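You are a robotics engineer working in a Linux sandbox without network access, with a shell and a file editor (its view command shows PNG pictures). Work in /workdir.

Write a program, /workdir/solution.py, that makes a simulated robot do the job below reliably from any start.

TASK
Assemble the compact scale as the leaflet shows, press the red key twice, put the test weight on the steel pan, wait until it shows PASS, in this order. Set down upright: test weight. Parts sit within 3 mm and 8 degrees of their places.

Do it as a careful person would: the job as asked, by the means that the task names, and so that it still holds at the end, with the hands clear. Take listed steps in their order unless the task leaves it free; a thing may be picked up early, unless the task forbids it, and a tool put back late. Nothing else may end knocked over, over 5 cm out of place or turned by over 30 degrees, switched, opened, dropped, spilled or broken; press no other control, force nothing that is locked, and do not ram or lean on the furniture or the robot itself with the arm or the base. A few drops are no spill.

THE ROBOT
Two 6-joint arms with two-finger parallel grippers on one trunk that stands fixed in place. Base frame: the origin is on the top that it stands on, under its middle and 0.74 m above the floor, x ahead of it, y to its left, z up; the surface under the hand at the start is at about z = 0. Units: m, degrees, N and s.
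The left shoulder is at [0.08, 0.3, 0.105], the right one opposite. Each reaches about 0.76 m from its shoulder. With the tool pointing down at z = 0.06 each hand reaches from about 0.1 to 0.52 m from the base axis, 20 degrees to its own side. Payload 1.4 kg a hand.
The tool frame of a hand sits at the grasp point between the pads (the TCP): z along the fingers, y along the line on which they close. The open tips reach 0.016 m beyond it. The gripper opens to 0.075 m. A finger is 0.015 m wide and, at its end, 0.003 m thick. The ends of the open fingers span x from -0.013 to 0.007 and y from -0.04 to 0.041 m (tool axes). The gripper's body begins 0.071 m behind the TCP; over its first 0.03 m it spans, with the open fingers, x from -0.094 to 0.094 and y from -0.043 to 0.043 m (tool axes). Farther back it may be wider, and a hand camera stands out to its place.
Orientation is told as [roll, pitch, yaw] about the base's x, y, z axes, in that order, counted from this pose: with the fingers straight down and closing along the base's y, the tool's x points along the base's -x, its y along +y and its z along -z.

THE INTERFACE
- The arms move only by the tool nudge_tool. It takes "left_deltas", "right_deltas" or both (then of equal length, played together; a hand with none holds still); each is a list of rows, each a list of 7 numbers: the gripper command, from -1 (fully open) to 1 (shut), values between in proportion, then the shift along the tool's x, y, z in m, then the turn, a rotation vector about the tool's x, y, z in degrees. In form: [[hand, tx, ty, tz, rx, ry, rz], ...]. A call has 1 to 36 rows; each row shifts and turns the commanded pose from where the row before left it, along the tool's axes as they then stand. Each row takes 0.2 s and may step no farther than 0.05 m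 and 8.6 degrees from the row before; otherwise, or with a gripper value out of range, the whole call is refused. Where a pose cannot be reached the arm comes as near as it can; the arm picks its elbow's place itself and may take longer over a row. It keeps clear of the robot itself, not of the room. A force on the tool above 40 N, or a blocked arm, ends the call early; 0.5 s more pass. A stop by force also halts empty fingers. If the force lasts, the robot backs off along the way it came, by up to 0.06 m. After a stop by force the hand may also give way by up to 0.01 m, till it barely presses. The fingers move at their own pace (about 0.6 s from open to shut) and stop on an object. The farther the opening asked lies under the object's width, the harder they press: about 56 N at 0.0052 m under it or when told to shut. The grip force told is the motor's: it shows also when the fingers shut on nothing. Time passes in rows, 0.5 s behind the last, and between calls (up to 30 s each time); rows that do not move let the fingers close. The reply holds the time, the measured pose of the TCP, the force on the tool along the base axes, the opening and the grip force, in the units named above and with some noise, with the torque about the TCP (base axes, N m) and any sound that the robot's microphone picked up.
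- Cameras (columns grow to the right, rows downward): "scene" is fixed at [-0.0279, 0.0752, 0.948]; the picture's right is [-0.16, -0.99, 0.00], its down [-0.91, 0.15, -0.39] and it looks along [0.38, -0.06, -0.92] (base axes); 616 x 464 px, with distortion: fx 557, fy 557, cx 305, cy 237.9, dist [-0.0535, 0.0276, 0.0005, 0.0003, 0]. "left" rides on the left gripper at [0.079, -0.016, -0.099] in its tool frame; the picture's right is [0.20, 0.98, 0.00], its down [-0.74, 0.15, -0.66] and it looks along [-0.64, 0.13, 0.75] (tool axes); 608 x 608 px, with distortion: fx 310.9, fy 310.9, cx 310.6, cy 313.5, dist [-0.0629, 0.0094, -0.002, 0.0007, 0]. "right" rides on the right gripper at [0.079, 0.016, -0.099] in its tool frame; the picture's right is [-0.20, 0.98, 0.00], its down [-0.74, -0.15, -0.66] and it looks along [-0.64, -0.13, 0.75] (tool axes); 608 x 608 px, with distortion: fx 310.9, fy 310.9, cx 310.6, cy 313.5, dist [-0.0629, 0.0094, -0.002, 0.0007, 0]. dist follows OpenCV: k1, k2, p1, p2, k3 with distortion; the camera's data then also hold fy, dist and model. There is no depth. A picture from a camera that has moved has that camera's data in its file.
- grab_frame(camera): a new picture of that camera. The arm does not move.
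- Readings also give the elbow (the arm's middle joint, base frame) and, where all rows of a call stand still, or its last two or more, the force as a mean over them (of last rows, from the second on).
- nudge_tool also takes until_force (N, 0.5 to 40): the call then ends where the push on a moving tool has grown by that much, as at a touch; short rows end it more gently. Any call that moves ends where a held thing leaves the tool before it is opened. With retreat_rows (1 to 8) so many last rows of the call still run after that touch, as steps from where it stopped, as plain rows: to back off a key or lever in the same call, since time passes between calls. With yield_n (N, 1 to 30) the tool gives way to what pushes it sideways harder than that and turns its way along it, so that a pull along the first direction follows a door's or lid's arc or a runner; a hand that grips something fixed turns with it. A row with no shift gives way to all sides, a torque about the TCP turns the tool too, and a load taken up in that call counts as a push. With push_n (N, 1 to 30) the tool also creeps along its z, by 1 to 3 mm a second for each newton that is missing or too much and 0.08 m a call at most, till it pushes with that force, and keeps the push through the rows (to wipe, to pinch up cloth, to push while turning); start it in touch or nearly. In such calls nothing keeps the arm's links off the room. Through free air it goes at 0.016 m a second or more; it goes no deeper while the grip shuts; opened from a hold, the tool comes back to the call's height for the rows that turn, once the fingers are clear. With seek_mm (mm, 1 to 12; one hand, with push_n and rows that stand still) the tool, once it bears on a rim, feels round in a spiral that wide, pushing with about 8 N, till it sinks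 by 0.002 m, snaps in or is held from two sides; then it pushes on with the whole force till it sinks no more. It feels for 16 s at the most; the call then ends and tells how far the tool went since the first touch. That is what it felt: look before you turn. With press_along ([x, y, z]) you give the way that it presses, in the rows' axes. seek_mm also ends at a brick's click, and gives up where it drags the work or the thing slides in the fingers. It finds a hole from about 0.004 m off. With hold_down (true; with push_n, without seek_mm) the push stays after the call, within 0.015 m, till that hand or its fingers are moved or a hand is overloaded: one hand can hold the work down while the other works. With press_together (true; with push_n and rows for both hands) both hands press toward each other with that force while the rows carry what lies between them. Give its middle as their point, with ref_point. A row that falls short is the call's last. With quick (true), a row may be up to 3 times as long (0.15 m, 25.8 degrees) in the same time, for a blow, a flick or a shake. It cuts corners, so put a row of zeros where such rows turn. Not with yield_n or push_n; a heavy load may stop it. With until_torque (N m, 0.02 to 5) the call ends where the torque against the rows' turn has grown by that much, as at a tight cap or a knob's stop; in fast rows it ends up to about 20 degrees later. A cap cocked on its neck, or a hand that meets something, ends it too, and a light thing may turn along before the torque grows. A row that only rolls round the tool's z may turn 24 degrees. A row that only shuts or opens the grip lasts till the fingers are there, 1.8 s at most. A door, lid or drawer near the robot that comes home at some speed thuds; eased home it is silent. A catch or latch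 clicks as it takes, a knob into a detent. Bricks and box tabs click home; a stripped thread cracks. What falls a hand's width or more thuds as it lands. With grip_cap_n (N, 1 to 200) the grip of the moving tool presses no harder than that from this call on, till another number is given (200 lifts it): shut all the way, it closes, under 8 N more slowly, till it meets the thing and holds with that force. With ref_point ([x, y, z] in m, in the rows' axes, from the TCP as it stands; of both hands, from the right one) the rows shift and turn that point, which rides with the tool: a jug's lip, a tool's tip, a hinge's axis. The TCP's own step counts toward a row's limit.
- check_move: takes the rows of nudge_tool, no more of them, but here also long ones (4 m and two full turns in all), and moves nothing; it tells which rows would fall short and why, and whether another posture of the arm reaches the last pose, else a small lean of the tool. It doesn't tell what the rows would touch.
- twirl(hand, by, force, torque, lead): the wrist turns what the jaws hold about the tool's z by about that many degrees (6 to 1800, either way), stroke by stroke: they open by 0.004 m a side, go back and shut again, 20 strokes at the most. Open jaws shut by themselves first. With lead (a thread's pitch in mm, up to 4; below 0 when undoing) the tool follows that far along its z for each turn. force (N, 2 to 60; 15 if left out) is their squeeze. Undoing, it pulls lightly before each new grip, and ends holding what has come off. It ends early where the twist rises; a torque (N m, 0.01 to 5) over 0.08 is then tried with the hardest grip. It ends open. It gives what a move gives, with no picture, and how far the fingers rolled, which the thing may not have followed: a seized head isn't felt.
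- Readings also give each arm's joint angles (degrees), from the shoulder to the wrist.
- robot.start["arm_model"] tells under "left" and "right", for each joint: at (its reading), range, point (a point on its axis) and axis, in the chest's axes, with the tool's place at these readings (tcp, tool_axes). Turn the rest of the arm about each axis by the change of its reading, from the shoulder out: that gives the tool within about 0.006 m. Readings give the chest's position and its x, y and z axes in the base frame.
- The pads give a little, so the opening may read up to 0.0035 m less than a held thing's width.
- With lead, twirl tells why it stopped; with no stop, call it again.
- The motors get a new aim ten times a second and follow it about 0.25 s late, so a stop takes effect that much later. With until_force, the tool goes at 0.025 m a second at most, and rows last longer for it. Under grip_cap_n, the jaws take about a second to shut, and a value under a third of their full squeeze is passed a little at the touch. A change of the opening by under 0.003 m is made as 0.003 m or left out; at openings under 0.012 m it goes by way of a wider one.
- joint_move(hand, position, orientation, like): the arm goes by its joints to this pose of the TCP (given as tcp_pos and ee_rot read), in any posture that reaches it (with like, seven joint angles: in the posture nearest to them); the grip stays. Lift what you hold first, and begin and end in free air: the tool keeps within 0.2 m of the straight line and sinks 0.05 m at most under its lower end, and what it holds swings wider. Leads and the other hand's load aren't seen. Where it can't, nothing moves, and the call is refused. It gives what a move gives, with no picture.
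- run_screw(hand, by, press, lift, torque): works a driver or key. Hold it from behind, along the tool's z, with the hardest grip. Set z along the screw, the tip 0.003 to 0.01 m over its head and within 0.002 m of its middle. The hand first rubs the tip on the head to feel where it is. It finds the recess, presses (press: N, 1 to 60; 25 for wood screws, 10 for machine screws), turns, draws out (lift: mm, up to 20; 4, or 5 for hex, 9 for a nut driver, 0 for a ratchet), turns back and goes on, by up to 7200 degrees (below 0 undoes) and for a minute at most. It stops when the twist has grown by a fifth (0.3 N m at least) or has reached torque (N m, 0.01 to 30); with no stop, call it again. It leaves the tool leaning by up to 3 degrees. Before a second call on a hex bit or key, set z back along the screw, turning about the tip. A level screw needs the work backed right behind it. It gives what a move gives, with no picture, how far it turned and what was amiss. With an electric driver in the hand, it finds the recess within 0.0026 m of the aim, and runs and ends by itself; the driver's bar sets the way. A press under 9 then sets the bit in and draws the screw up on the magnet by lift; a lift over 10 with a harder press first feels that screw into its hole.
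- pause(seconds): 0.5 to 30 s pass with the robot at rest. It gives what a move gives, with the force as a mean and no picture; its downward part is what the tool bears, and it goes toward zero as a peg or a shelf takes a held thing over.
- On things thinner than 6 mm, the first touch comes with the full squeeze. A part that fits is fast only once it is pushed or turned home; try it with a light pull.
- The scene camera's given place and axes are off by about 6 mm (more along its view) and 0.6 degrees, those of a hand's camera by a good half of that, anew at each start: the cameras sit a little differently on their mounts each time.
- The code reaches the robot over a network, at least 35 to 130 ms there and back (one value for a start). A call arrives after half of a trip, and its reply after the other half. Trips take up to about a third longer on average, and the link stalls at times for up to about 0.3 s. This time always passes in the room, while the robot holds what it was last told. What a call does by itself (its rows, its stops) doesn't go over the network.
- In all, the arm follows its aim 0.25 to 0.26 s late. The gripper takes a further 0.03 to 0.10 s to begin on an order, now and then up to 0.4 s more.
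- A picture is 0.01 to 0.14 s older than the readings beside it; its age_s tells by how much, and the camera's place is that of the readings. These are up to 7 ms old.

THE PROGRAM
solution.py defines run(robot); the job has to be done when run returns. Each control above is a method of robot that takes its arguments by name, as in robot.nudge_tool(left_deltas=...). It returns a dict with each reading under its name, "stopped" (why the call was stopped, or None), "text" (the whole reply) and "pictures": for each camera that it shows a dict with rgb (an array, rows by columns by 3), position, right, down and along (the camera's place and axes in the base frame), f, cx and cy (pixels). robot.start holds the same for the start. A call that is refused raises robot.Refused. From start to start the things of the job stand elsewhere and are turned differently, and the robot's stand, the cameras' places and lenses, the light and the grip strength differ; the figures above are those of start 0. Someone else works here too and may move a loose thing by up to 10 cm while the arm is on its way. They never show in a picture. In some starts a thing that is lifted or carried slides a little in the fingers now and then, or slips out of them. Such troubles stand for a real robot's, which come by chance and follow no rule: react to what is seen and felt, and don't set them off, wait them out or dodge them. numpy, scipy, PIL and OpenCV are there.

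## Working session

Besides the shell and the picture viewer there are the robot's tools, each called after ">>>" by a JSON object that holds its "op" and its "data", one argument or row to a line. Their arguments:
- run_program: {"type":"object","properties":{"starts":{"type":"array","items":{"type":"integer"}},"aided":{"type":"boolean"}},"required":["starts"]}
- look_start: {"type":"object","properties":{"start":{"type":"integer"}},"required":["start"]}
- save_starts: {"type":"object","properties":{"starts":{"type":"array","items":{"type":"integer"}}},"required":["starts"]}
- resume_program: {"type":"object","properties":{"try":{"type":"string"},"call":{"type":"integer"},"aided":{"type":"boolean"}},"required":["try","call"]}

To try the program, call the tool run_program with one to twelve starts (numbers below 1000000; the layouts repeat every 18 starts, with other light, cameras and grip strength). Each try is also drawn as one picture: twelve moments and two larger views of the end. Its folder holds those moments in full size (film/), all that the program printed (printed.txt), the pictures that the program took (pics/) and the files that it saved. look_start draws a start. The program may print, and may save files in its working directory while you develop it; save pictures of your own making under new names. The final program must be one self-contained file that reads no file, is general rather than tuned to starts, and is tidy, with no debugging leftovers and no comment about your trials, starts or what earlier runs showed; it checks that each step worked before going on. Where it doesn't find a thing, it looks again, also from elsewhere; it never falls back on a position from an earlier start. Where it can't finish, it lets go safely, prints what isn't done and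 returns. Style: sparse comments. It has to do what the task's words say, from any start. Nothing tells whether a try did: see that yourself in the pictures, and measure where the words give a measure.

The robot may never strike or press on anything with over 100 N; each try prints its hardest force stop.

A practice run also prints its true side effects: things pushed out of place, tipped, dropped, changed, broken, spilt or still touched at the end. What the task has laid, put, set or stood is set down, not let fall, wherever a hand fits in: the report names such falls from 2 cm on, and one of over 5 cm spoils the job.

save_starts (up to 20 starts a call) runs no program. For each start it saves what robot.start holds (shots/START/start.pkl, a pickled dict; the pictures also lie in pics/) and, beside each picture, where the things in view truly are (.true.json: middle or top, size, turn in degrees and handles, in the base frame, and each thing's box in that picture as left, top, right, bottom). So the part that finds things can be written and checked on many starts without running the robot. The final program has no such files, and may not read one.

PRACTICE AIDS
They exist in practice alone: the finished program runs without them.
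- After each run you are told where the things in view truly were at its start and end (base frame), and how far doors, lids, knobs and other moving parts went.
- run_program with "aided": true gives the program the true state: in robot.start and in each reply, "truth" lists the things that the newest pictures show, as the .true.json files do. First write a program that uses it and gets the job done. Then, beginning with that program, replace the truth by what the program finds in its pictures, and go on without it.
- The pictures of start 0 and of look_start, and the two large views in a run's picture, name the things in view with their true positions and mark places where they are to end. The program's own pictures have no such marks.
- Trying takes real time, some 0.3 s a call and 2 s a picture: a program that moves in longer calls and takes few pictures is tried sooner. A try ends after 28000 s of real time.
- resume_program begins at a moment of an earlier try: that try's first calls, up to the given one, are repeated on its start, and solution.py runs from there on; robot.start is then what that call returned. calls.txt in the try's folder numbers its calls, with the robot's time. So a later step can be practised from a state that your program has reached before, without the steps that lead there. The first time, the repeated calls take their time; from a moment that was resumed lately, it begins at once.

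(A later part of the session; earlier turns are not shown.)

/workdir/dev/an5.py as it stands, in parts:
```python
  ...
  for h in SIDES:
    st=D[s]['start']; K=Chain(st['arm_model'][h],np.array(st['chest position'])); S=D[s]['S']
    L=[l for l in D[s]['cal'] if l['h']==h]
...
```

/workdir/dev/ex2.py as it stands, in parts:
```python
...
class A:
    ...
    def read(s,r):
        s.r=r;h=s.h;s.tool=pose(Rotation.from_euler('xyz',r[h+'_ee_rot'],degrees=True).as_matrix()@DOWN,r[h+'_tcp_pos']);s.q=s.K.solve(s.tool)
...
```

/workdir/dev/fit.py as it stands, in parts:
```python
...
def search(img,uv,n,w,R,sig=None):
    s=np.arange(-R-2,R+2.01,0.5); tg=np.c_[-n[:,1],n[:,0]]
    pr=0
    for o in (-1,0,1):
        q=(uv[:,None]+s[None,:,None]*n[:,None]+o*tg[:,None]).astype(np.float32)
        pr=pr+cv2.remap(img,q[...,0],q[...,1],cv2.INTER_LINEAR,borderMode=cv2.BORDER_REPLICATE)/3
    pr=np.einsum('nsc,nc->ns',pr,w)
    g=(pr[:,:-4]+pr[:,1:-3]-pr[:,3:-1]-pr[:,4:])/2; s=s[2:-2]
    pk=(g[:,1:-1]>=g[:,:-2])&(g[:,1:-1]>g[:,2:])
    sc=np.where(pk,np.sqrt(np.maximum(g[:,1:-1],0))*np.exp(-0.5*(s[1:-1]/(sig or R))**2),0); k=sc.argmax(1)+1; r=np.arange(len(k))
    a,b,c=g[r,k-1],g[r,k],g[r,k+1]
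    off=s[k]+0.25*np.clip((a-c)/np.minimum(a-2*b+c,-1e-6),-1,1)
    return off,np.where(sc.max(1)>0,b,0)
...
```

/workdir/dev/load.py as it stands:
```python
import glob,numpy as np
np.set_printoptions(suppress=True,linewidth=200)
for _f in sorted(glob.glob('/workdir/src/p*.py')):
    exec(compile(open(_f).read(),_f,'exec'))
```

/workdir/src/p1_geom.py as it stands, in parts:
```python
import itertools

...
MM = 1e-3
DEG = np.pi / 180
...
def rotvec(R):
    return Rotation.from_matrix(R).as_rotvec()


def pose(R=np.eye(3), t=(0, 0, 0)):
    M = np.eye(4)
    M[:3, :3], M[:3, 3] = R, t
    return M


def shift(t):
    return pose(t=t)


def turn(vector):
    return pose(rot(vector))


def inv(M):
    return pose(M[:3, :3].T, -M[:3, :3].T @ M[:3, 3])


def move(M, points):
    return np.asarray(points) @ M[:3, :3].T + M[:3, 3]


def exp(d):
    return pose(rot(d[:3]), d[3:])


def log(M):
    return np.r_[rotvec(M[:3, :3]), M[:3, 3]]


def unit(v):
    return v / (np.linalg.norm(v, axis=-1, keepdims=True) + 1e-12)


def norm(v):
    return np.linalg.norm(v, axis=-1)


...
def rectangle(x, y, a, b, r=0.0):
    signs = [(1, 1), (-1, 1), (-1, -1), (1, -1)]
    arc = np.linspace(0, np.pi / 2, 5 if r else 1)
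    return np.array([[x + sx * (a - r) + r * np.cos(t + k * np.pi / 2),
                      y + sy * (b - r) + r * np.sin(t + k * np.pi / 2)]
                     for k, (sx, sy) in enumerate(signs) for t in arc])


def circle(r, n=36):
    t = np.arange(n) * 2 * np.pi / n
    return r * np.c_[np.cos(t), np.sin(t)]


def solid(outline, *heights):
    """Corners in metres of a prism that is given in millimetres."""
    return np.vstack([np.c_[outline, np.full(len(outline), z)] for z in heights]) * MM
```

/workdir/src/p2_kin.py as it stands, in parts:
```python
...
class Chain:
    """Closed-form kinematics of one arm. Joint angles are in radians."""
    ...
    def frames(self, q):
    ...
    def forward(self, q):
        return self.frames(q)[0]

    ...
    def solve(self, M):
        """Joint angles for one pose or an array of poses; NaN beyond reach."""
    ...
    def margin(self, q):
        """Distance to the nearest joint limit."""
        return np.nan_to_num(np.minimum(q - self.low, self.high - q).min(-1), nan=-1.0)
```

View /workdir/v/a.png

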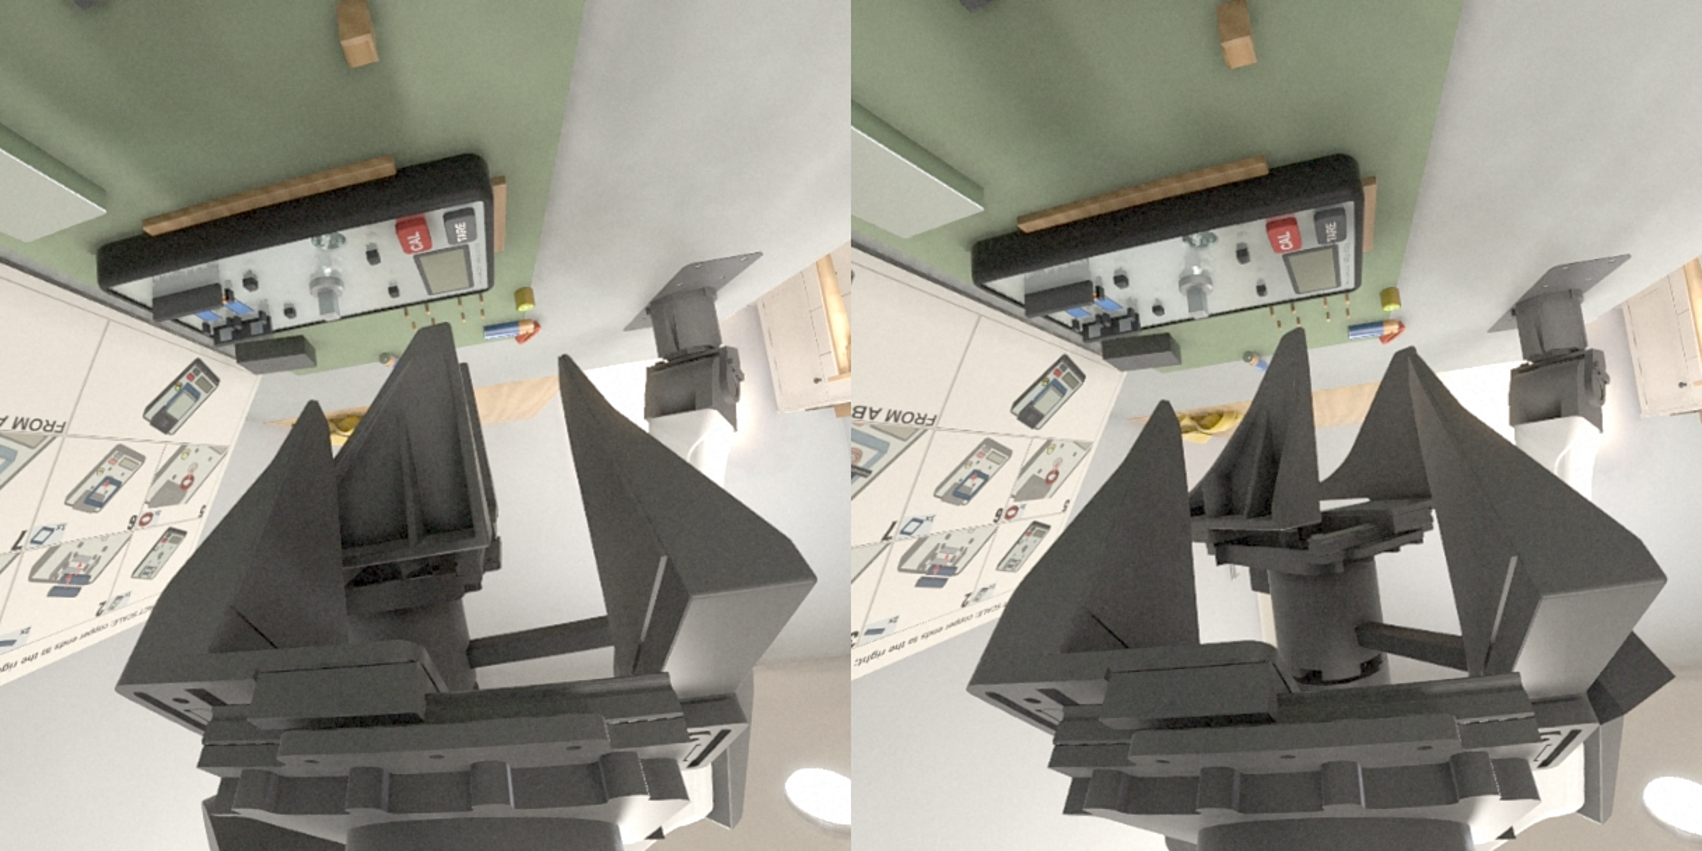

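```bash
cd /workdir/src; python - <<'E'
s=open('p1_geom.py').read()
s=s.replace('''def unit(v):''','''def adjoint(M):
    """Takes a twist [turn, shift] from the frame M to its parent."""
    R = M[:3, :3]
    return np.block([[R, np.zeros((3, 3))], [np.cross(M[:3, 3], R.T).T, R]])


def spread(degrees, millimetres):
    """Covariance of a twist."""
    return np.diag(np.r_[np.ones(3) * degrees * DEG, np.ones(3) * millimetres * MM] ** 2)


def unit(v):''')
open('p1_geom.py','w').write(s)
E
cat > p3_vision.py <<'E'

# ---------------------------------------------------------------- vision

# Colour weights: the inside of an outline is higher in this channel than its outside.
LIGHT = np.array([0.33, 0.34, 0.33])
BLUE = np.array([-0.7, 0.0, 0.7])
RED = np.array([0.7, -0.35, -0.35])
YELLOW = np.array([0.35, 0.35, -0.7])
ANY = np.zeros(3)

Edges = namedtuple("Edges", "points pixels normals colours")
Fit = namedtuple("Fit", "pose score count information")


class Shape:
    """Convex solids that form one silhouette, and convex marks on them."""

    def __init__(self, solids, marks=()):
        self.solids, self.marks = list(solids), list(marks)
        self.corners = np.vstack([piece[0] for piece in self.solids + self.marks])


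class View:
    """A picture, the camera's pose and the pixels that are known to be covered."""

    def __init__(self, picture):
        self.image = picture["rgb"].astype(np.float32)
        self.size = np.array(self.image.shape[1::-1])
        self.focal = np.array([picture["f"], picture.get("fy", picture["f"])])
        self.centre = np.array([picture["cx"], picture["cy"]])
        self.dist = np.array(picture.get("dist", np.zeros(5)), float)
        axes = np.array([picture["right"], picture["down"], picture["along"]]).T
        self.pose = pose(Rotation.from_matrix(axes).as_matrix(), picture["position"])
        self.covered = np.zeros(self.image.shape[:2], np.uint8)

    def flatten(self, points):
        local = move(inv(self.pose), points)
        depth = np.maximum(local[..., 2:], 0.01)
        return local[..., :2] / depth, depth[..., 0]

    def distort(self, flat):
        k1, k2, p1, p2, k3 = self.dist
        x, y = flat[..., 0], flat[..., 1]
        r = np.minimum(x * x + y * y, 3.0)
        gain = 1 + r * (k1 + r * (k2 + r * k3))
        bent = [x * gain + 2 * p1 * x * y + p2 * (r + 2 * x * x), y * gain + p1 * (r + 2 * y * y) + 2 * p2 * x * y]
        return np.stack(bent, -1) * self.focal + self.centre

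    def project(self, points):
        return self.distort(self.flatten(points)[0])

    def shows(self, pixels):
        inside = ((pixels > 3) & (pixels < self.size - 4)).all(-1)
        index = np.clip(pixels, 0, self.size - 1).round().astype(int)
        return inside & (self.covered[index[..., 1], index[..., 0]] == 0)

    def sample(self, pixels, image=None):
        return cv2.remap(self.image if image is None else image, pixels.astype(np.float32), None,
                         cv2.INTER_LINEAR, borderMode=cv2.BORDER_REPLICATE)

    def without(self, solids, border=3):
        """This view with the given convex solids covered."""
        other = copy.copy(self)
        other.covered = self.covered.copy()
        for corners in solids:
            flat, depth = self.flatten(corners)
            if depth.max() > 0.02:
                hull = cv2.convexHull(np.clip(flat, -4, 4).astype(np.float32))[:, 0]
                rim = np.linspace(hull, np.roll(hull, -1, 0), 6, axis=1).reshape(-1, 2)
                rim = [self.distort(rim).round().astype(np.int32)]
                cv2.fillPoly(other.covered, rim, 1)
                cv2.polylines(other.covered, rim, True, 1, 2 * border + 1)
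        return other

    def edges(self, shape, M, step=3.0):
        """Evenly spaced points on the visible outlines of a shape at pose M."""
        eye = move(inv(M), self.pose[:3, 3])
        pieces = shape.solids + [mark for mark in shape.marks if eye[2] > mark[0][:, 2].max()]
        ends, sides = [], []
        for corners, _ in pieces:
            flat, depth = self.flatten(move(M, corners))
            hull = cv2.convexHull((flat * 300).astype(np.float32), returnPoints=False)[:, 0]
            ends.append(np.c_[corners / depth[:, None], 1 / depth, flat][hull])
            sides.append(len(hull))
        first, last = np.vstack(ends), np.vstack([np.roll(e, -1, 0) for e in ends])
        owner = np.repeat(np.arange(len(pieces)), sides)
        along = (last - first)[:, 4:]
        outward = unit(along[:, ::-1] * [1, -1])
        run = np.r_[0, np.cumsum(np.minimum(norm(along), 3) * self.focal[0])]
        at = np.arange(step / 2, run[-1], step)
        side = np.searchsorted(run, at, "right") - 1
        mixed = first[side] + (last - first)[side] * ((at - run[side]) / np.diff(run)[side])[:, None]
        flat = mixed[:, 4:]
        pixels = self.distort(flat)
        keep = self.shows(pixels) & (mixed[:, 3] < 40)
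        if len(shape.solids) > 1:
            beyond = (flat + outward[side] * 1.5 / self.focal[0]) @ outward.T - (first[:, 4:] * outward).sum(1)
            inside = np.maximum.reduceat(beyond, np.r_[0, np.cumsum(sides)[:-1]], 1)[:, :len(shape.solids)] < 0
            keep &= ~inside.any(1) | (owner[side] >= len(shape.solids))
        tangent = self.distort(flat + 1e-4 * unit(along)[side]) - pixels
        colours = np.array([colour for _, colour in pieces])[owner[side]]
        found = mixed[:, :3] / mixed[:, 3:4], pixels, unit(tangent[:, ::-1] * [1, -1]), colours
        return Edges(*[a[keep] for a in found])

    def search(self, edges, radius):
        """Distance along each normal to the likeliest edge, and that edge's contrast."""
        steps = np.arange(-radius - 1.5, radius + 1.6, 0.5)
        line = edges.pixels[:, None] + steps[:, None] * edges.normals[:, None]
        aside = edges.normals[:, None, ::-1] * [1, -1]
        profile = (self.sample(line - aside) + self.sample(line) + self.sample(line + aside)) / 3
        fall = contrast((profile[:, :-4] + profile[:, 1:-3] - profile[:, 3:-1] - profile[:, 4:]) / 2, edges.colours)
        steps, left, middle, right = steps[3:-3], fall[:, :-2], fall[:, 1:-1], fall[:, 2:]
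        merit = np.sqrt(np.maximum(middle, 0)) * np.exp(-0.5 * (steps / radius) ** 2)
        merit *= (middle >= left) & (middle > right) & self.shows(line[:, 3:-3])
        best = np.arange(len(merit)), merit.argmax(1)
        bend = np.minimum(left[best] - 2 * middle[best] + right[best], -1e-6)
        offset = steps[best[1]] + 0.25 * np.clip((left[best] - right[best]) / bend, -1, 1)
        return offset, np.where(merit[best] > 0, middle[best], 0)

    def slopes(self, edges, M):
        """How far each edge point moves along its normal under a twist of the shape."""
        points = move(M, edges.points)
        change = self.project(points[:, None] + 1e-5 * M[:3, :3].T) - self.project(points)[:, None]
        gradient = (change * edges.normals[:, None]).sum(-1) / 1e-5
        return np.c_[np.cross(edges.points, gradient), gradient]

    def scan(self, shape, poses, radius, blur=2.0):
        """Slides each pose's outline over the picture; gives (score, pose), best first."""
        soft = cv2.GaussianBlur(self.image, (0, 0), blur)
        falls = [cv2.Sobel(soft, -1, *order) * (-blur / 4) for order in ((1, 0), (0, 1))]
        span = np.arange(0, radius + 1, blur)
        span = np.r_[-span[:0:-1], span]
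        slides = np.stack(np.meshgrid(span, span), -1).reshape(-1, 2)
        results = []
        for M in poses:
            edges = self.edges(shape, M)
            if len(edges.points) < 8:
                continue
            edges = Edges(*[a[::len(a) // 120 + 1] for a in edges])
            at = edges.pixels[:, None] + slides
            fall = sum(self.sample(at, f) * n[:, None, None] for f, n in zip(falls, edges.normals.T))
            score = (np.tanh(contrast(fall, edges.colours) / 12) * self.shows(at)).sum(0) / (len(at) + 5)
            J = self.slopes(edges, M)[:, 3:] @ M[:2, :3].T
            d = np.linalg.solve(J.T @ J + np.eye(2), J.T @ edges.normals @ slides[score.argmax()])
            results.append((score.max(), shift([*d, 0]) @ M))
        return sorted(results, key=lambda result: -result[0])


def contrast(fall, colours):
    signed = np.einsum("nsc,nc->ns", fall, colours)
    blind = ~colours.any(1)
    signed[blind] = norm(fall[blind]) / 2
    return signed


def fit(shape, views, start, doubt, radii=(8, 6, 4, 3, 2, 2), prior=None):
    """Moves a shape onto the edges in the views; doubt is the covariance of the prior pose."""
    M, prior, stiffness = start, start if prior is None else prior, np.linalg.inv(doubt)
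    for radius in radii:
        seen = [(view, view.edges(shape, M)) for view in views]
        seen = [(*view.search(edges, radius), view.slopes(edges, M)) for view, edges in seen if len(edges.points)]
        if not seen:
            return Fit(M, 0.0, 0, np.zeros((6, 6)))
        offset, strength, J = (np.concatenate(a) for a in zip(*seen))
        pull, d = stiffness @ log(inv(M) @ prior), np.zeros(6)
        for softness in (3, 1.5, 1, 1):
            weight = np.clip(strength / 20, 0, 1) / (1 + ((offset - J @ d) * 4 / radius / softness) ** 2)
            weight /= max(1.0, radius / 2) ** 2
            information = (J.T * weight) @ J
            d = np.linalg.solve(information + stiffness, (J.T * weight) @ offset + pull)
        M = M @ exp(d)
    hits = (np.abs(offset - J @ d) < 0.8) & (strength > 5)
    return Fit(M, hits.mean(), int(hits.sum()), information)

E
sed -i 's/^import itertools$/import copy\nimport itertools\nfrom collections import namedtuple/' p1_geom.py; head -8 p1_geom.py; cat ../runs/007_start10/pics/000_scene.json; python -c "
import pickle
st=pickle.load(open('../shots/0/start.pkl','rb')); print(st.keys()); print(st['pictures']['left'].keys()); print(st['arm_model']['left'])"
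```

```text
import copy
import itertools
from collections import namedtuple

import cv2
import numpy as np
from scipy.spatial.transform import Rotation

{"position": [-0.0674, -0.0197, 0.9842], "right": [0.2556, -0.9668, 0.0], "down": [-0.8787, -0.2323, -0.417], "along": [0.4031, 0.1066, -0.9089], "f": 563.7, "cx": 305.0, "cy": 237.9, "fy": 563.7, "dist": [-0.0535, 0.0276, 0.0005, 0.0003, 0], "model": "radial", "age_s": 0.026}dict_keys(['stopped', 'text', 't', 'left_tcp_pos', 'left_ee_rot', 'left_ft_force', 'left_moment', 'left_width', 'left_grasp_force', 'left_joint angles', 'left_elbow', 'right_tcp_pos', 'right_ee_rot', 'right_ft_force', 'right_moment', 'right_width', 'right_grasp_force', 'right_joint angles', 'right_elbow', 'chest position', 'chest axes', 'pictures', 'arm_model'])
dict_keys(['position', 'right', 'down', 'along', 'f', 'cx', 'cy', 'fy', 'dist', 'model', 'age_s', 'rgb'])
{'at': [0.41, 25.58, 0.0, 76.07, 80.7, 89.67, 0.45], 'range': [[-148.0, 173.0], [-88.0, 118.0], [0.0, 0.0], [2.0, 175.0], [-88.0, 88.0], [2.0, 178.0], [-118.0, 118.0]], 'point': [[0.06, 0.3, -0.0409], [0.08, 0.2998, 0.0], [0.08, 0.2998, 0.0], [0.194, 0.299, 0.2382], [0.4461, 0.2972, 0.2474], [0.4825, 0.297, 0.1719], [0.4416, 0.297, 0.1382]], 'axis': [[0.0, 0.0, -1.0], [0.0072, 1.0, 0.0], [0.0, 0.0, 0.0], [0.0072, 1.0, 0.0], [0.0072, 1.0, 0.0], [0.9991, -0.0072, -0.0411], [0.0411, 0.0055, 0.9991]], 'slides': [False, False, False, False, False, False, False], 'tcp': [0.3922, 0.2963, 0.0091], 'tool_axes': [[-0.9992, -0.0007, 0.0412], [-0.0009, 1.0, -0.0055], [-0.0411, -0.0055, -0.9991]]}
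```

```bash
cd /workdir/dev; cat > lay.py <<'E'
import json,numpy as np,glob,cv2
im=np.full((3*300,6*310*1,3),255,np.uint8); im=np.full((6*230,3*420,3),255,np.uint8)
col={'penlight battery':(0,0,255),'battery cover':(0,0,0),'bubble level':(0,200,0),'dust seal':(255,0,0),'pan guard':(0,150,255),'pan support':(90,90,90),'steel pan':(200,0,200),'test weight':(200,150,0),'compact scale':(150,150,150),'scale job board':(120,200,120),'leaflet':(220,200,150)}
allp=[]
for s in range(18):
    th={}
    for f in glob.glob(f'../shots/{s}/pics/*.true.json'):
        for t in json.load(open(f))['things']:
            if 'centre' in t: th[(t['name'],tuple(np.round(t['centre'],2)))]=t
    S=[t for t in th.values() if t['name']=='compact scale'][0]['centre']
    sub=im[(s//3)*230:(s//3+1)*230,(s%3)*420:(s%3+1)*420]
    P=lambda p:(int(210-p[1]*500),int(290-p[0]*500))
    for t in th.values():
        if t['name'] not in col: continue
        a=np.radians(t['yaw']); sx,sy,sz=t['size']; c=np.array(t['centre'][:2])
        u=np.array([np.cos(a),np.sin(a)]); v=np.array([-u[1],u[0]])
        if t['tilt']>60: sy=sz
        cv2.polylines(sub,[np.array([P(c+i*u*sx/2+j*v*sy/2) for i,j in((1,1),(1,-1),(-1,-1),(-1,1))])],True,col[t['name']],1+(t['tilt']>3),cv2.LINE_AA)
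        if t['name'] not in('compact scale','scale job board','leaflet'): allp.append(np.r_[c-S[:2],c])
        if t['name']=='leaflet': print(s,S[:2],np.round(c-S[:2],3),t['size'],t['yaw'],len(th))
    for y in(.3,-.3): cv2.circle(sub,P((0.06,y)),28,(0,0,0),1)
    cv2.putText(sub,str(s),(5,20),0,.6,(0,0,0),1)
allp=np.array(allp);print(allp.min(0),allp.max(0))
cv2.imwrite('../v/a.png',im[...,::-1])
E
python lay.py
```

```text
0 [0.368, 0.002] [0.26 0.  ] [0.42, 0.193, 0.265] -90.0 14
1 [0.318, 0.002] [0.261 0.007] [0.42, 0.193, 0.265] -90.0 15
2 [0.368, -0.048] [0.26 0.  ] [0.42, 0.193, 0.265] -90.0 15
3 [0.318, 0.052] [ 0.266 -0.009] [0.42, 0.193, 0.265] -89.0 14
4 [0.368, 0.002] [0.266 0.044] [0.42, 0.193, 0.265] -90.0 14
5 [0.318, 0.002] [0.263 0.069] [0.42, 0.193, 0.265] -91.0 14
6 [0.318, 0.002] [0.26 0.  ] [0.42, 0.193, 0.265] -90.0 14
7 [0.368, -0.048] [0.26 0.  ] [0.42, 0.193, 0.265] -90.0 15
8 [0.318, 0.002] [0.26  0.051] [0.42, 0.193, 0.265] -89.0 15
9 [0.368, 0.052] [0.26 0.  ] [0.42, 0.193, 0.265] -90.0 14
10 [0.368, 0.052] [0.254 0.014] [0.42, 0.193, 0.265] -91.0 14
11 [0.368, -0.048] [0.26 0.  ] [0.42, 0.193, 0.265] -90.0 15
12 [0.318, 0.002] [0.255 0.038] [0.42, 0.193, 0.265] -91.0 15
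13 [0.318, 0.052] [0.266 0.037] [0.42, 0.193, 0.265] -91.0 14
14 [0.368, -0.098] [0.26 0.  ] [0.42, 0.193, 0.265] -90.0 15
15 [0.368, -0.048] [ 0.25  -0.039] [0.42, 0.193, 0.265] -90.0 15
16 [0.318, 0.002] [0.268 0.012] [0.42, 0.193, 0.265] -90.0 15
17 [0.368, 0.002] [0.266 0.004] [0.42, 0.193, 0.265] -90.0 14
[-0.199 -0.315  0.119 -0.336] [0.118 0.331 0.484 0.311]
```

View /workdir/v/a.png

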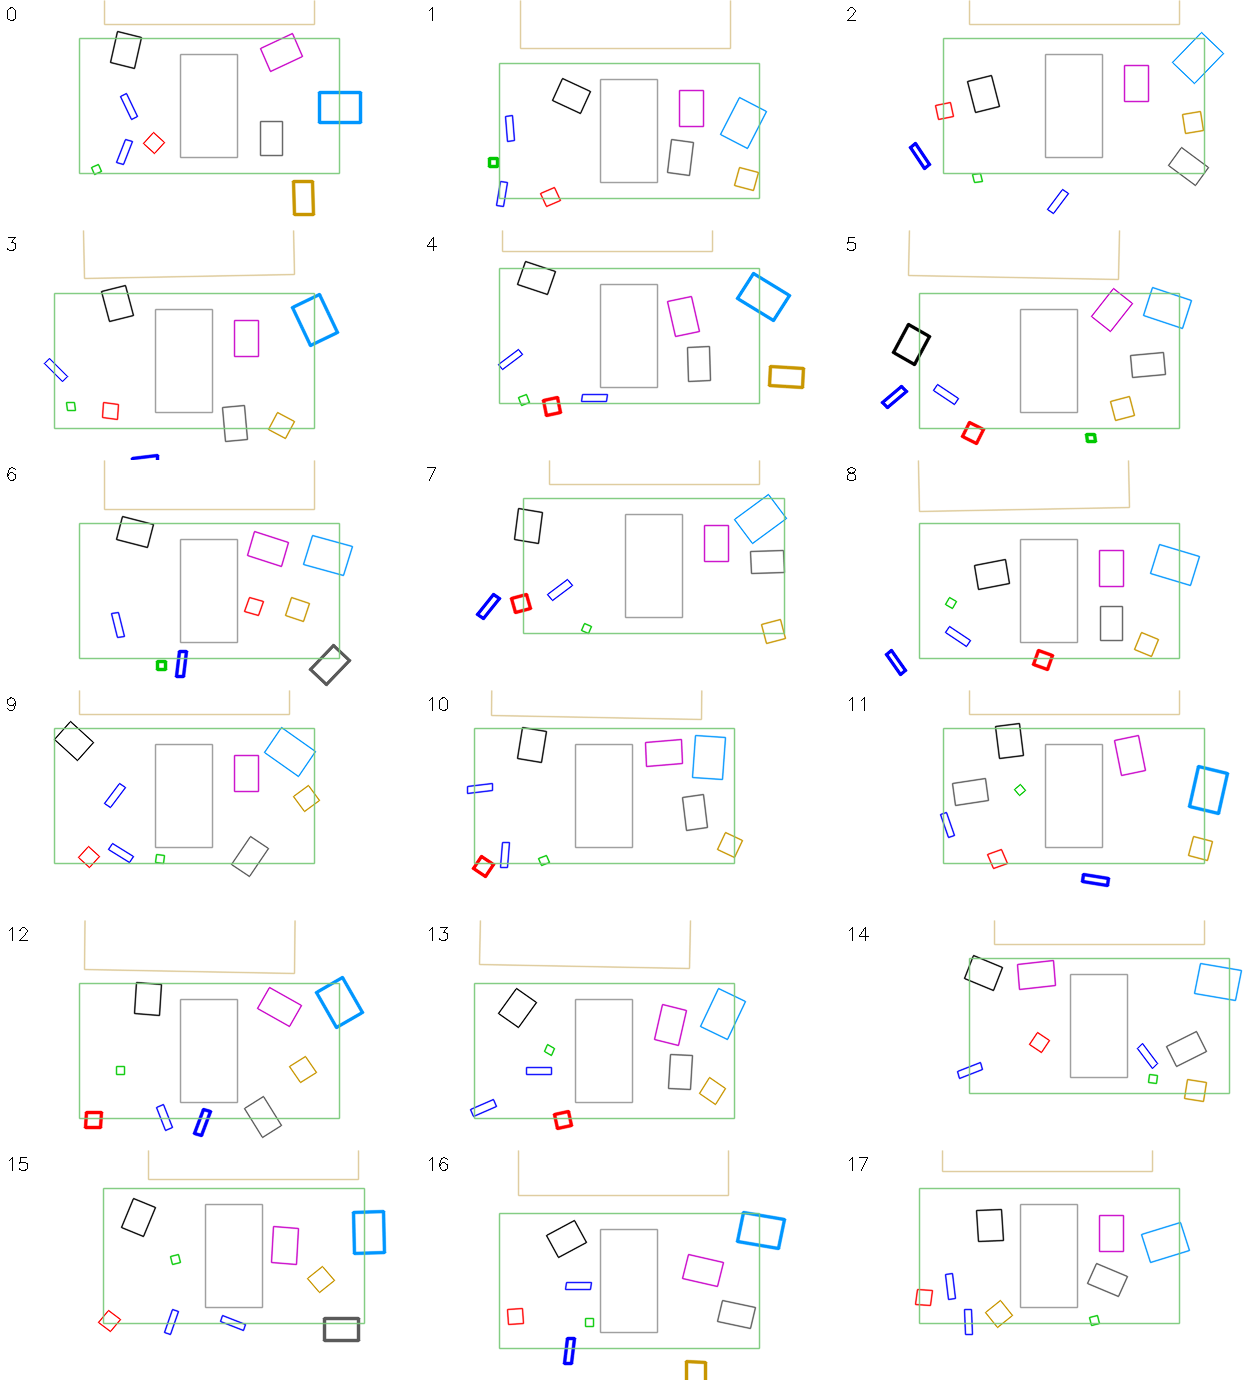

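```bash
cd /workdir/src; cat > p4_models.py <<'E'

# ---------------------------------------------------------------- the things of the job
# The world frame has the base's axes and lies on the table under the middle of the scale.

def chamfered(x, y, a, b, low, high, edge):
    return np.vstack([solid(rectangle(x, y, a, b), low, high - edge), solid(rectangle(x, y, a - edge, b - edge), high)])


BOARD, DECK = 9 * MM, 30 * MM
SCALE = Shape([], [
    (solid(rectangle(0, 0, 97.65, 51.66, 2.6), 30), LIGHT),
    *[(solid(rectangle(x, 5.64, 4.96, 9.19), 30), BLUE) for x in (56.5, 79.5)],
    *[(solid(rectangle(x, -8.4, 4.96, 4.85), 30), -BLUE) for x in (56.5, 79.5)],
    (solid(rectangle(-73.5, 16, 15.4, 28.9, 1.5), 30, 30.6), -LIGHT),
    (solid(rectangle(-73.5, 16, 12.04, 26.05), 30.6), LIGHT + YELLOW),
    (solid(rectangle(-63, -34, 7.46, 12.03, 3), 30.5, 33.5), RED),
    (solid(rectangle(-86, -34, 7.46, 12.03, 3), 30.5, 33.5), -LIGHT),
    *[(chamfered(x, y, 3, 3, 30, 35.3, 1), -LIGHT) for x in (-39, 31) for y in (-23.5, 23.5)],
    *[(solid(rectangle(68, y, 21, 1.57), 30, 42.6), -LIGHT) for y in (-27.19, 27.19)]])


def gripper(width):
    """Convex solids of a hand in its tool frame."""
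    finger = np.array([[-2, 0, 16], [3, 0, 16], [3, 3, 16], [-2, 3, 16], [10, 0, -60], [10, 25, -60],
                       [-65, 0, -60], [-65, 25, -60]]) * MM + Y * width / 2
    body = solid(rectangle(-40, 0, 50, 65), -58, -100)
    return [finger, finger * [1, -1, 1], body]

E
cat > p5_arm.py <<'E'

# ---------------------------------------------------------------- one arm

class Arm:
    """Moves an arm in the world frame, and learns its errors from pictures of the scale."""

    STICTION = np.array([0.2, 0.4, 0.4, 0.4, 0.15, 0.3]) * DEG
    STIFFNESS = np.array([80.0, 80.0, 80.0, 10.0, 10.0, 10.0])
    SAG = np.array([0.0, 0.06, 0.08, 0.24, 0.8, 0.0]) * DEG
    BACKLASH = 0.125 * DEG
    OPEN = 75 * MM
    # Doubt about the joint offsets, the camera's mount and the arm's foot.
    DOUBT = np.r_[np.array([0.5, 1, 1, 3, 1.5, 3, 0.3, 0.3, 0.3]) * DEG, np.array([4, 4, 6]) * MM,
                  np.array([0.8, 0.8, 1.5]) * DEG, np.array([25, 20, 4]) * MM]

    def __init__(self, robot, side, base):
        self.robot, self.side = robot, side
        start = robot.start
        self.chain = Chain(start["arm_model"][side], np.array(start["chest position"]))
        self.foot = base @ shift(self.chain.points[0])
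        self.errors = np.zeros(18)
        self.sightings = []
        self.fix = np.eye(4)
        self.slack, self.load, self.opening = 0.0, 0.0, self.OPEN
        self.q = None
        self.read(start)
        self.aim = self.q.copy()
        self.mount = inv(self.chain.forward(self.q)) @ View(start["pictures"][side]).pose

    @property
    def base(self):
        return self.foot @ exp(self.errors[12:]) @ shift(-self.chain.points[0])

    @property
    def camera(self):
        return self.mount @ exp(self.errors[6:12])

    @property
    def tool(self):
        return self.fix @ self.place(self.q + self.play(self.q))

    def play(self, q):
        """What backlash and weight add to the readings q."""
        M, points, axes = self.chain.frames(q)
        lever = move(M, [-0.02, 0, -0.11]) - points + self.load * (M[:3, 3] - points)
        return self.SAG * (np.cross(lever, -9.81 * Z) * axes).sum(1) + np.eye(6)[0] * self.slack

    def place(self, q):
        return self.base @ self.chain.forward(q + self.errors[:6])

    def joints(self, M):
        """Joint readings that put the tool at the pose or poses M."""
        return self.chain.solve(inv(self.fix @ self.base) @ M) - self.errors[:6]

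    def track(self, q):
        if self.q is not None:
            self.slack = np.clip(self.slack - (q - self.q)[0], -self.BACKLASH, self.BACKLASH)
        self.q = q

    def read(self, reply):
        self.reply = reply
        R = Rotation.from_euler("xyz", reply[self.side + "_ee_rot"], degrees=True).as_matrix() @ DOWN
        q = self.chain.solve(pose(R, reply[self.side + "_tcp_pos"]))
        self.track(q if np.isfinite(q).all() else np.delete(reply[self.side + "_joint angles"], 2) * DEG)
        self.width = reply[self.side + "_width"]

    def rows(self, way, pace):
        """Rows that lead from the present aim through the joint angles in way."""
        rows, q = [], self.aim
        M = self.chain.forward(q)
        for goal in way:
            d = log(inv(M) @ self.chain.forward(goal))
            count = int(max(norm(d[3:]) / 0.03, norm(d[:3]) / (6 * DEG), np.abs(goal - q).max() / (6 * DEG)) / pace) + 1
            for between in np.linspace(q, goal, count + 1)[1:]:
                before, M = M, self.chain.forward(between)
                d = log(inv(before) @ M)
                rows.append([float(a) for a in (1 - 2 * self.opening / self.OPEN, *d[3:], *d[:3] / DEG)])
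            q = goal
        return rows

    def allows(self, way):
        """Whether the robot itself is out of the way."""
        rows = self.rows(way, 1.0)
        if len(rows) > 36:
            rows = self.rows(way, len(rows) / max(35 - len(way), 1))
        return "fall short" not in self.robot.check_move(**{self.side + "_deltas": rows[:36]})["text"]

    def run(self, way, pace=1.0, free=True, **options):
        """Goes through the joint angles in way; tells whether nothing ended the move early."""
        rows, expected = self.rows(way, pace), self.q
        for goal in way:
            self.track(expected)
            expected = np.clip(expected, goal - self.STICTION, goal + self.STICTION)
        self.sounds = ""
        for first in range(0, len(rows), 36):
            reply = self.robot.nudge_tool(**{self.side + "_deltas": rows[first:first + 36]}, **options)
            self.sounds += " ".join(str(reply[key]) for key in reply if "sound" in key)
            if reply["stopped"] or any("out of reach" in key for key in reply):
                self.read(reply)
                self.aim = self.q.copy()
                return False
        self.read(reply)
        # In free air the readings show where the command has really got to.
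        self.aim = way[-1] + (self.q - expected if free else 0)
        return True

    def look(self):
        view = View(self.robot.grab_frame(camera=self.side)["pictures"][self.side])
        q = self.chain.solve(view.pose @ inv(self.mount))
        if np.isfinite(q).all():
            self.track(q)
        view.arm, view.joints, view.pose = self, self.q + self.play(self.q), self.tool @ self.camera
        return view.without([move(self.tool, corners) for corners in gripper(self.width)], 4)

    def predict(self, joints):
        """The camera's pose, its twist for each of the arm's errors, and the noise that remains."""
        tool, points, axes = self.chain.frames(joints + self.errors[:6])
        base = self.base
        camera = base @ tool @ self.camera
        J = np.c_[adjoint(base) @ np.vstack([axes.T, np.cross(points, axes).T]), adjoint(camera),
                  adjoint(base @ shift(self.chain.points[0]))]
        A = adjoint(base @ tool)
        return camera, J, A @ spread(0.07, 0.3) @ A.T

    def calibrate(self):
        """Fits the arm's errors to all sightings of the scale."""
        for _ in range(3):
            normal = np.diag(self.DOUBT ** -2.0)
            pull = -normal @ self.errors
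            for joints, camera, doubt in self.sightings:
                predicted, J, noise = self.predict(joints)
                miss, weight = log(camera @ inv(predicted)), np.linalg.inv(doubt + noise)
                if len(self.sightings) > 4:
                    weight /= 1 + miss @ weight @ miss / 40
                normal, pull = normal + J.T @ weight @ J, pull + J.T @ weight @ miss
            self.errors = self.errors + np.linalg.solve(normal, pull)
        self.doubt = np.linalg.inv(normal)

    def register(self, view, covering=()):
        """Finds the scale in a fresh view, and corrects the view and the arm by it."""
        if not self.sightings:
            self.calibrate()
        clear = view.without(covering)
        _, J, noise = self.predict(view.joints)
        doubt = 4 * (J @ self.doubt @ J.T + noise)
        found = fit(SCALE, [clear], np.eye(4), doubt, (5, 4, 3, 2, 2))
        if found.score < 0.6 and len(self.sightings) < 6:
            turns = [turn(Z * angle * DEG) for angle in np.arange(-9, 9.1, 1.5)]
            tries = [fit(SCALE, [clear], M, 4 * doubt + spread(1, 5), (10, 8, 6, 6, 4, 4, 3, 2, 2))
                     for _, M in clear.scan(SCALE, turns, 75, 3.0)[:3]]
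            found = max(tries + [found], key=lambda result: result.score)
        view.score = found.score
        if found.score < 0.6 or found.count < 60:
            return False
        view.pose = inv(found.pose) @ view.pose
        self.sightings.append((view.joints, view.pose, np.linalg.inv(found.information + np.linalg.inv(spread(3, 10)))))
        self.calibrate()
        self.fix = view.pose @ inv(self.predict(view.joints)[0])
        return True

E
cd ../dev; cat > t1.py <<'E'
from load import *
import pickle,json,time
from PIL import Image
def find_scale(view):
    poses=[shift([x,y,0])@turn(Z*a*DEG) for x in (.28,.38) for y in (-.15,0,.15) for a in (-4,0,4)]
    tries=[fit(SCALE,[view],M,spread(1,10),(4,3,3,2,2)) for _,M in view.scan(SCALE,poses,45,1.5)[:3]]
    return max(tries,key=lambda r:r.score)
if __name__=='__main__':
  for s in range(18):
    st=pickle.load(open(f'../shots/{s}/start.pkl','rb')); v=View(st['pictures']['scene']); t=time.time()
    S=[t for t in json.load(open(f'../shots/{s}/pics/000_scene.true.json'))['things'] if t['name']=='compact scale'][0]['centre']
    f=find_scale(v); print(s,round(f.score,2),f.count,((f.pose[:3,3]-[S[0],S[1],0])/MM).round(1),(rotvec(f.pose[:3,:3])/DEG).round(1),round(time.time()-t,2))
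E
python t1.py
```

```text
0 0.97 274 [ 2.4 12.   8.4] [ 0.  -0.1  0.2] 0.68
1 1.0 280 [ 2.9 -0.4  3.7] [-0.1  0.4 -0.3] 0.59
2 1.0 284 [ 3.1  0.5 -1.5] [ 0.1 -0.  -0.6] 0.83
3 0.97 272 [ 3.7 -4.8  9.7] [ 0.1 -0.5 -0.9] 0.72
4 0.99 260 [-2.7  3.5  6.5] [ 0.   0.1 -0.2] 0.57
5 0.99 280 [  8.9 -20.9   6.5] [-0.1 -0.2  0. ] 0.59
6 1.0 292 [3.6 7.1 4. ] [ 0.1 -0.1 -0.3] 0.57
7 0.99 244 [-9.6 -0.7  5.6] [-0.1  0.2  0.4] 0.46
8 1.0 280 [ 6.9 -8.8  4. ] [-0.  -0.1 -0.1] 0.55
9 0.91 197 [-2.1  7.5  8.1] [ 0.1 -0.   0.5] 0.64
10 0.99 267 [ 4.5 -1.   8.3] [-0.  -0.3  0.5] 0.55
11 0.99 265 [-2.4 -3.2  4.1] [0.1 0.1 0.1] 0.53
12 0.99 250 [ 8.7 -9.3  6.9] [-0.3 -0.4 -0.2] 0.48
13 1.0 251 [-12.3  -9.    2.2] [-0.1  0.5 -0.4] 0.47
14 1.0 268 [ -4.8  -1.7 -12.6] [-0.2  0.6 -0.2] 0.6
15 1.0 246 [0.9 4.5 2.5] [ 0.  -0.2  0.5] 0.48
16 1.0 286 [8.2 9.6 4.1] [-0.1 -0.1 -0. ] 0.56
17 1.0 293 [-11.2  -2.8   8.2] [ 0.3  0.3 -0.3] 0.58
```

```bash
cd /workdir; cat > dev/dv.py <<'E'
from load import *
from t1 import find_scale
import pickle,time
def ori(arm,p,yaw,tilt,az=None):
    f=arm.foot[:3,3]
    az=np.arctan2(p[1]-f[1],p[0]-f[0]) if az is None else az*DEG
    return pose(rot(tilt*DEG*np.array([np.sin(az),-np.cos(az),0]))@rot(yaw*DEG*Z)@DOWN,p)
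def go(arm,p,yaw,tilt,az=None):
    arm.fix=np.eye(4); q=arm.joints(ori(arm,np.array(p,float),yaw,tilt,az))
    if arm.chain.margin(q)<2*DEG: print('UNREACH',arm.side,p,yaw,tilt); return False
    if not arm.allows([q]): print('SELF',p,yaw,tilt); return False
    return arm.run([q,q])
def pack(v,**k):
    return dict(pic=dict(rgb=v.image.astype(np.uint8),f=v.focal[0],fy=v.focal[1],cx=v.centre[0],cy=v.centre[1],dist=v.dist,position=v.pose[:3,3],right=v.pose[:3,0],down=v.pose[:3,1],along=v.pose[:3,2]),side=v.arm.side,joints=v.joints,tool=v.pose@inv(v.arm.camera),width=v.arm.width,**k)
def setup(robot,L):
    f=find_scale(View(robot.start['pictures']['scene'])); S=f.pose; base=inv(pose(rot(Z*rotvec(S[:3,:3])[2]),S[:3,3]*[1,1,0]))
    arms=[Arm(robot,s,base) for s in SIDES]; park=[a.q.copy() for a in arms]
    for a,sg,pk in zip(arms,(1,-1),park):
        for p,yaw,tilt,az in (((0,.04,.135),-80,20,-40),((-.04,-.0,.12),-140,15,-70),((0,-.02,.11),-30,25,-60),((.03,.03,.135),40,25,0),((.05,0,.11),10,10,-40),((0,0,.11),-90,25,-100)):
            if go(a,[p[0],p[1]*sg,p[2]],yaw*sg,tilt,az*sg):
                v=a.look(); before=v.pose; t=time.time(); ok=a.register(v); d=log(inv(before@inv(a.camera))@v.pose@inv(a.camera))
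                print(a.side,ok,round(v.score,2),(d[:3]/DEG).round(2),(d[3:]/MM).round(1),round(time.time()-t,1)); L.append(pack(v,tag='cal'))
        a.run([pk])
    return arms,park
E
cat > solution.py <<'E'
import sys; sys.path.insert(0,'/workdir/dev')
from dv import *
def run(robot):
    L=[]; (a,b),park=setup(robot,L)
    go(b,[-0.03,-0.22,0.14],90,45,90); go(b,[-0.03,-0.10,0.14],90,62,90)
    for w in (0.075,0.02):
        a.opening=w
        for yaw in (0,-45,-90,-135,45,90):
            if go(a,[-0.03,0.10,0.11],yaw,0):
                v=a.look(); L.append(pack(v,tag='own')); L.append(pack(b.look(),tag='side',other=a.tool,ow=a.width))
    a.run([park[0]]); go(b,[-0.03,-0.22,0.14],90,45,90); b.run([park[1]])
    for arm,sg in ((a,1),(b,-1)):
        go(arm,[0,0.3*sg,0.14],0,20)
        for w in (0.075,0.06,0.045,0.03,0.015,0):
            arm.opening=w; arm.run([arm.aim]*5); L.append(pack(arm.look(),tag='open'))
    pickle.dump(dict(L=L,arms=[(x.errors,x.mount,x.camera) for x in (a,b)]),open('log.pkl','wb'))
E
```

```text
(no output)
```

>>> {"op": "run_program", "data": {
  "starts": [1],
  "aided": true
}}

```text
start 1: the program ran to its end; ended at 131 s after 114 calls; force stops 0; side effects: none; picture: runs/008_start1/film.png
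truly, at the start (base frame, m): dust seal middle [0.186, 0.159, 0.014], turned 114.0 degrees; steel pan middle [0.363, -0.123, 0.014], turned -90.0 degrees; pan guard middle [0.334, -0.227, 0.018], turned 63.0 degrees; penlight battery middle [0.323, 0.24, 0.016], turned 5.0 degrees; penlight battery middle [0.192, 0.256, 0.016], turned -9.0 degrees; battery cover middle [0.388, 0.117, 0.018], turned -115.0 degrees; bubble level middle [0.256, 0.273, 0.008], turned -180.0 degrees; pan support middle [0.265, -0.101, 0.016], turned 82.0 degrees; red key middle [0.255, -0.032, 0.031], slid to -0.0 (shut 0.0, open 0.002); test weight middle [0.222, -0.233, 0.042], turned -14.0 degrees; steel pan top [0.363, -0.123, 0.019], turned -90.0 degrees; compact scale middle [0.318, 0.002, 0.03], turned -90.0 degrees; scale job board middle [0.318, 0.002, 0.012], turned -90.0 degrees; grey key middle [0.232, -0.032, 0.031], slid to -0.0 (shut 0.0, open 0.002); leaflet middle [0.579, 0.009, 0.133], turned -90.0 degrees; duster middle [0.568, 0.702, 0.021], its own corners [[0.507, 0.675, 0.001], [0.473, 0.751, 0.004], [0.582, 0.651, 0.042], [0.623, 0.618, 0.001]], 21% lying open
truly, at the end (base frame, m): dust seal middle [0.186, 0.159, 0.014], turned 114.0 degrees; steel pan middle [0.363, -0.123, 0.014], turned -90.0 degrees; pan guard middle [0.334, -0.227, 0.018], turned 63.0 degrees; penlight battery middle [0.323, 0.24, 0.016], turned 5.0 degrees; penlight battery middle [0.192, 0.256, 0.016], turned -9.0 degrees; battery cover middle [0.388, 0.117, 0.018], turned -115.0 degrees; bubble level middle [0.256, 0.273, 0.008], turned -180.0 degrees; pan support middle [0.265, -0.101, 0.016], turned 82.0 degrees; red key middle [0.255, -0.032, 0.031], slid to -0.0 (shut 0.0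, open 0.002); test weight middle [0.222, -0.233, 0.042], turned -14.0 degrees; steel pan top [0.363, -0.123, 0.019], turned -90.0 degrees; compact scale middle [0.318, 0.002, 0.03], turned -90.0 degrees; grey key middle [0.232, -0.032, 0.031], slid to -0.0 (shut 0.0, open 0.002); scale job board middle [0.318, 0.002, 0.012], turned -90.0 degrees; leaflet middle [0.579, 0.009, 0.133], turned -90.0 degrees
truly, parts that move: red key slides from 0 (shut) to 2 (open) mm: -0 at the start, -0 to -0 on the way, -0 at the end; grey key slides from 0 (shut) to 2 (open) mm: -0 at the start, -0 to -0 on the way, -0 at the end
left True 0.93 [ 1.13  1.15 -0.65] [ 6.3  2.6 -1.4] 0.5
left True 0.97 [ 0.34  0.5  -0.07] [ 2.4 -2.   0.5] 0.7
left True 0.94 [-0.55  0.38  0.13] [0.1 1.  0.1] 0.0
left True 0.95 [-0.2   0.3   0.21] [ 1.1  0.1 -0.2] 0.0
left True 0.96 [-0.15 -0.09 -0.01] [0.5 0.4 0.7] 0.0
left True 0.88 [-0.   -0.12 -0.03] [-0.  -0.7  0. ] 0.0
right True 0.93 [1.96 1.22 2.26] [-1.6 -4.5 -0.9] 0.4
right True 0.96 [-0.11  0.79  0.13] [-0.5  2.7 -0.5] 0.0
right True 0.96 [ 0.38  0.48 -0.14] [-0.  -0.4 -0.5] 0.0
right True 0.96 [ 0.41  0.2  -0.17] [-0.3 -1.8 -0.2] 0.0
right True 0.97 [ 0.15 -0.11 -0.13] [-0.  -0.6  1.8] 0.0
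right True 0.85 [ 0.12 -0.09  0.06] [0.1 0.1 0. ] 0.0
UNREACH left [-0.03, 0.1, 0.11] 90 0
UNREACH left [-0.03, 0.1, 0.11] 90 0
```

```bash
cd /workdir/dev; cat >> dv.py <<'E'
def unpack(l): return View(l['pic'])
def dots(v,uv,S=2,col=(255,0,255),im=None,gamma=1.0,r=10):
    if im is None: im=cv2.resize((255*(v.image/255)**gamma).astype(np.uint8),None,fx=S,fy=S,interpolation=cv2.INTER_CUBIC)
    for u in uv: cv2.circle(im,tuple(((u+.5)*S*16-8).round().astype(int)),r,col,-1,cv2.LINE_AA,4)
    return im
def save(ims,cols,name='a'):
    h=max(i.shape[0] for i in ims); w=max(i.shape[1] for i in ims); W=np.zeros((h*((len(ims)+cols-1)//cols),w*cols,3),np.uint8)
    for j,i in enumerate(ims): W[(j//cols)*h:(j//cols)*h+i.shape[0],(j%cols)*w:(j%cols)*w+i.shape[1]]=i
    cv2.imwrite(f'/workdir/v/{name}.png',W[...,::-1])
def ortho(v,M,u0,u1,v0,v1,res,gamma=1.0,grid=10):
    """picture of plane z=0 of frame M; columns x, rows y (mm)"""
    U,V=np.meshgrid(np.arange(u0,u1,res),np.arange(v0,v1,res)); im=v.sample(v.project(move(M,np.stack([U,V,0*U],-1)*MM)))
    im=(255*(im/255)**gamma).astype(np.uint8)
    if grid:
      for u in range(int(np.ceil(u0/grid))*grid,u1,grid):
        for w in range(int(np.ceil(v0/grid))*grid,v1,grid):
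            cv2.circle(im,(int(round((u-u0)/res)),int(round((w-v0)/res))),2 if u==0 or w==0 else 1,(255,0,0) if u==0 or w==0 else (255,255,0),-1)
    return im
E
cat > g1.py <<'E'
from dv import *
D=pickle.load(open('../runs/008_start1/log.pkl','rb')); L=[l for l in D['L'] if l['tag']=='side']
save([dots(unpack(l),[],1,gamma=.6)[150:,60:560] for l in L],4)
E
python g1.py
```

```text
(no output)
```

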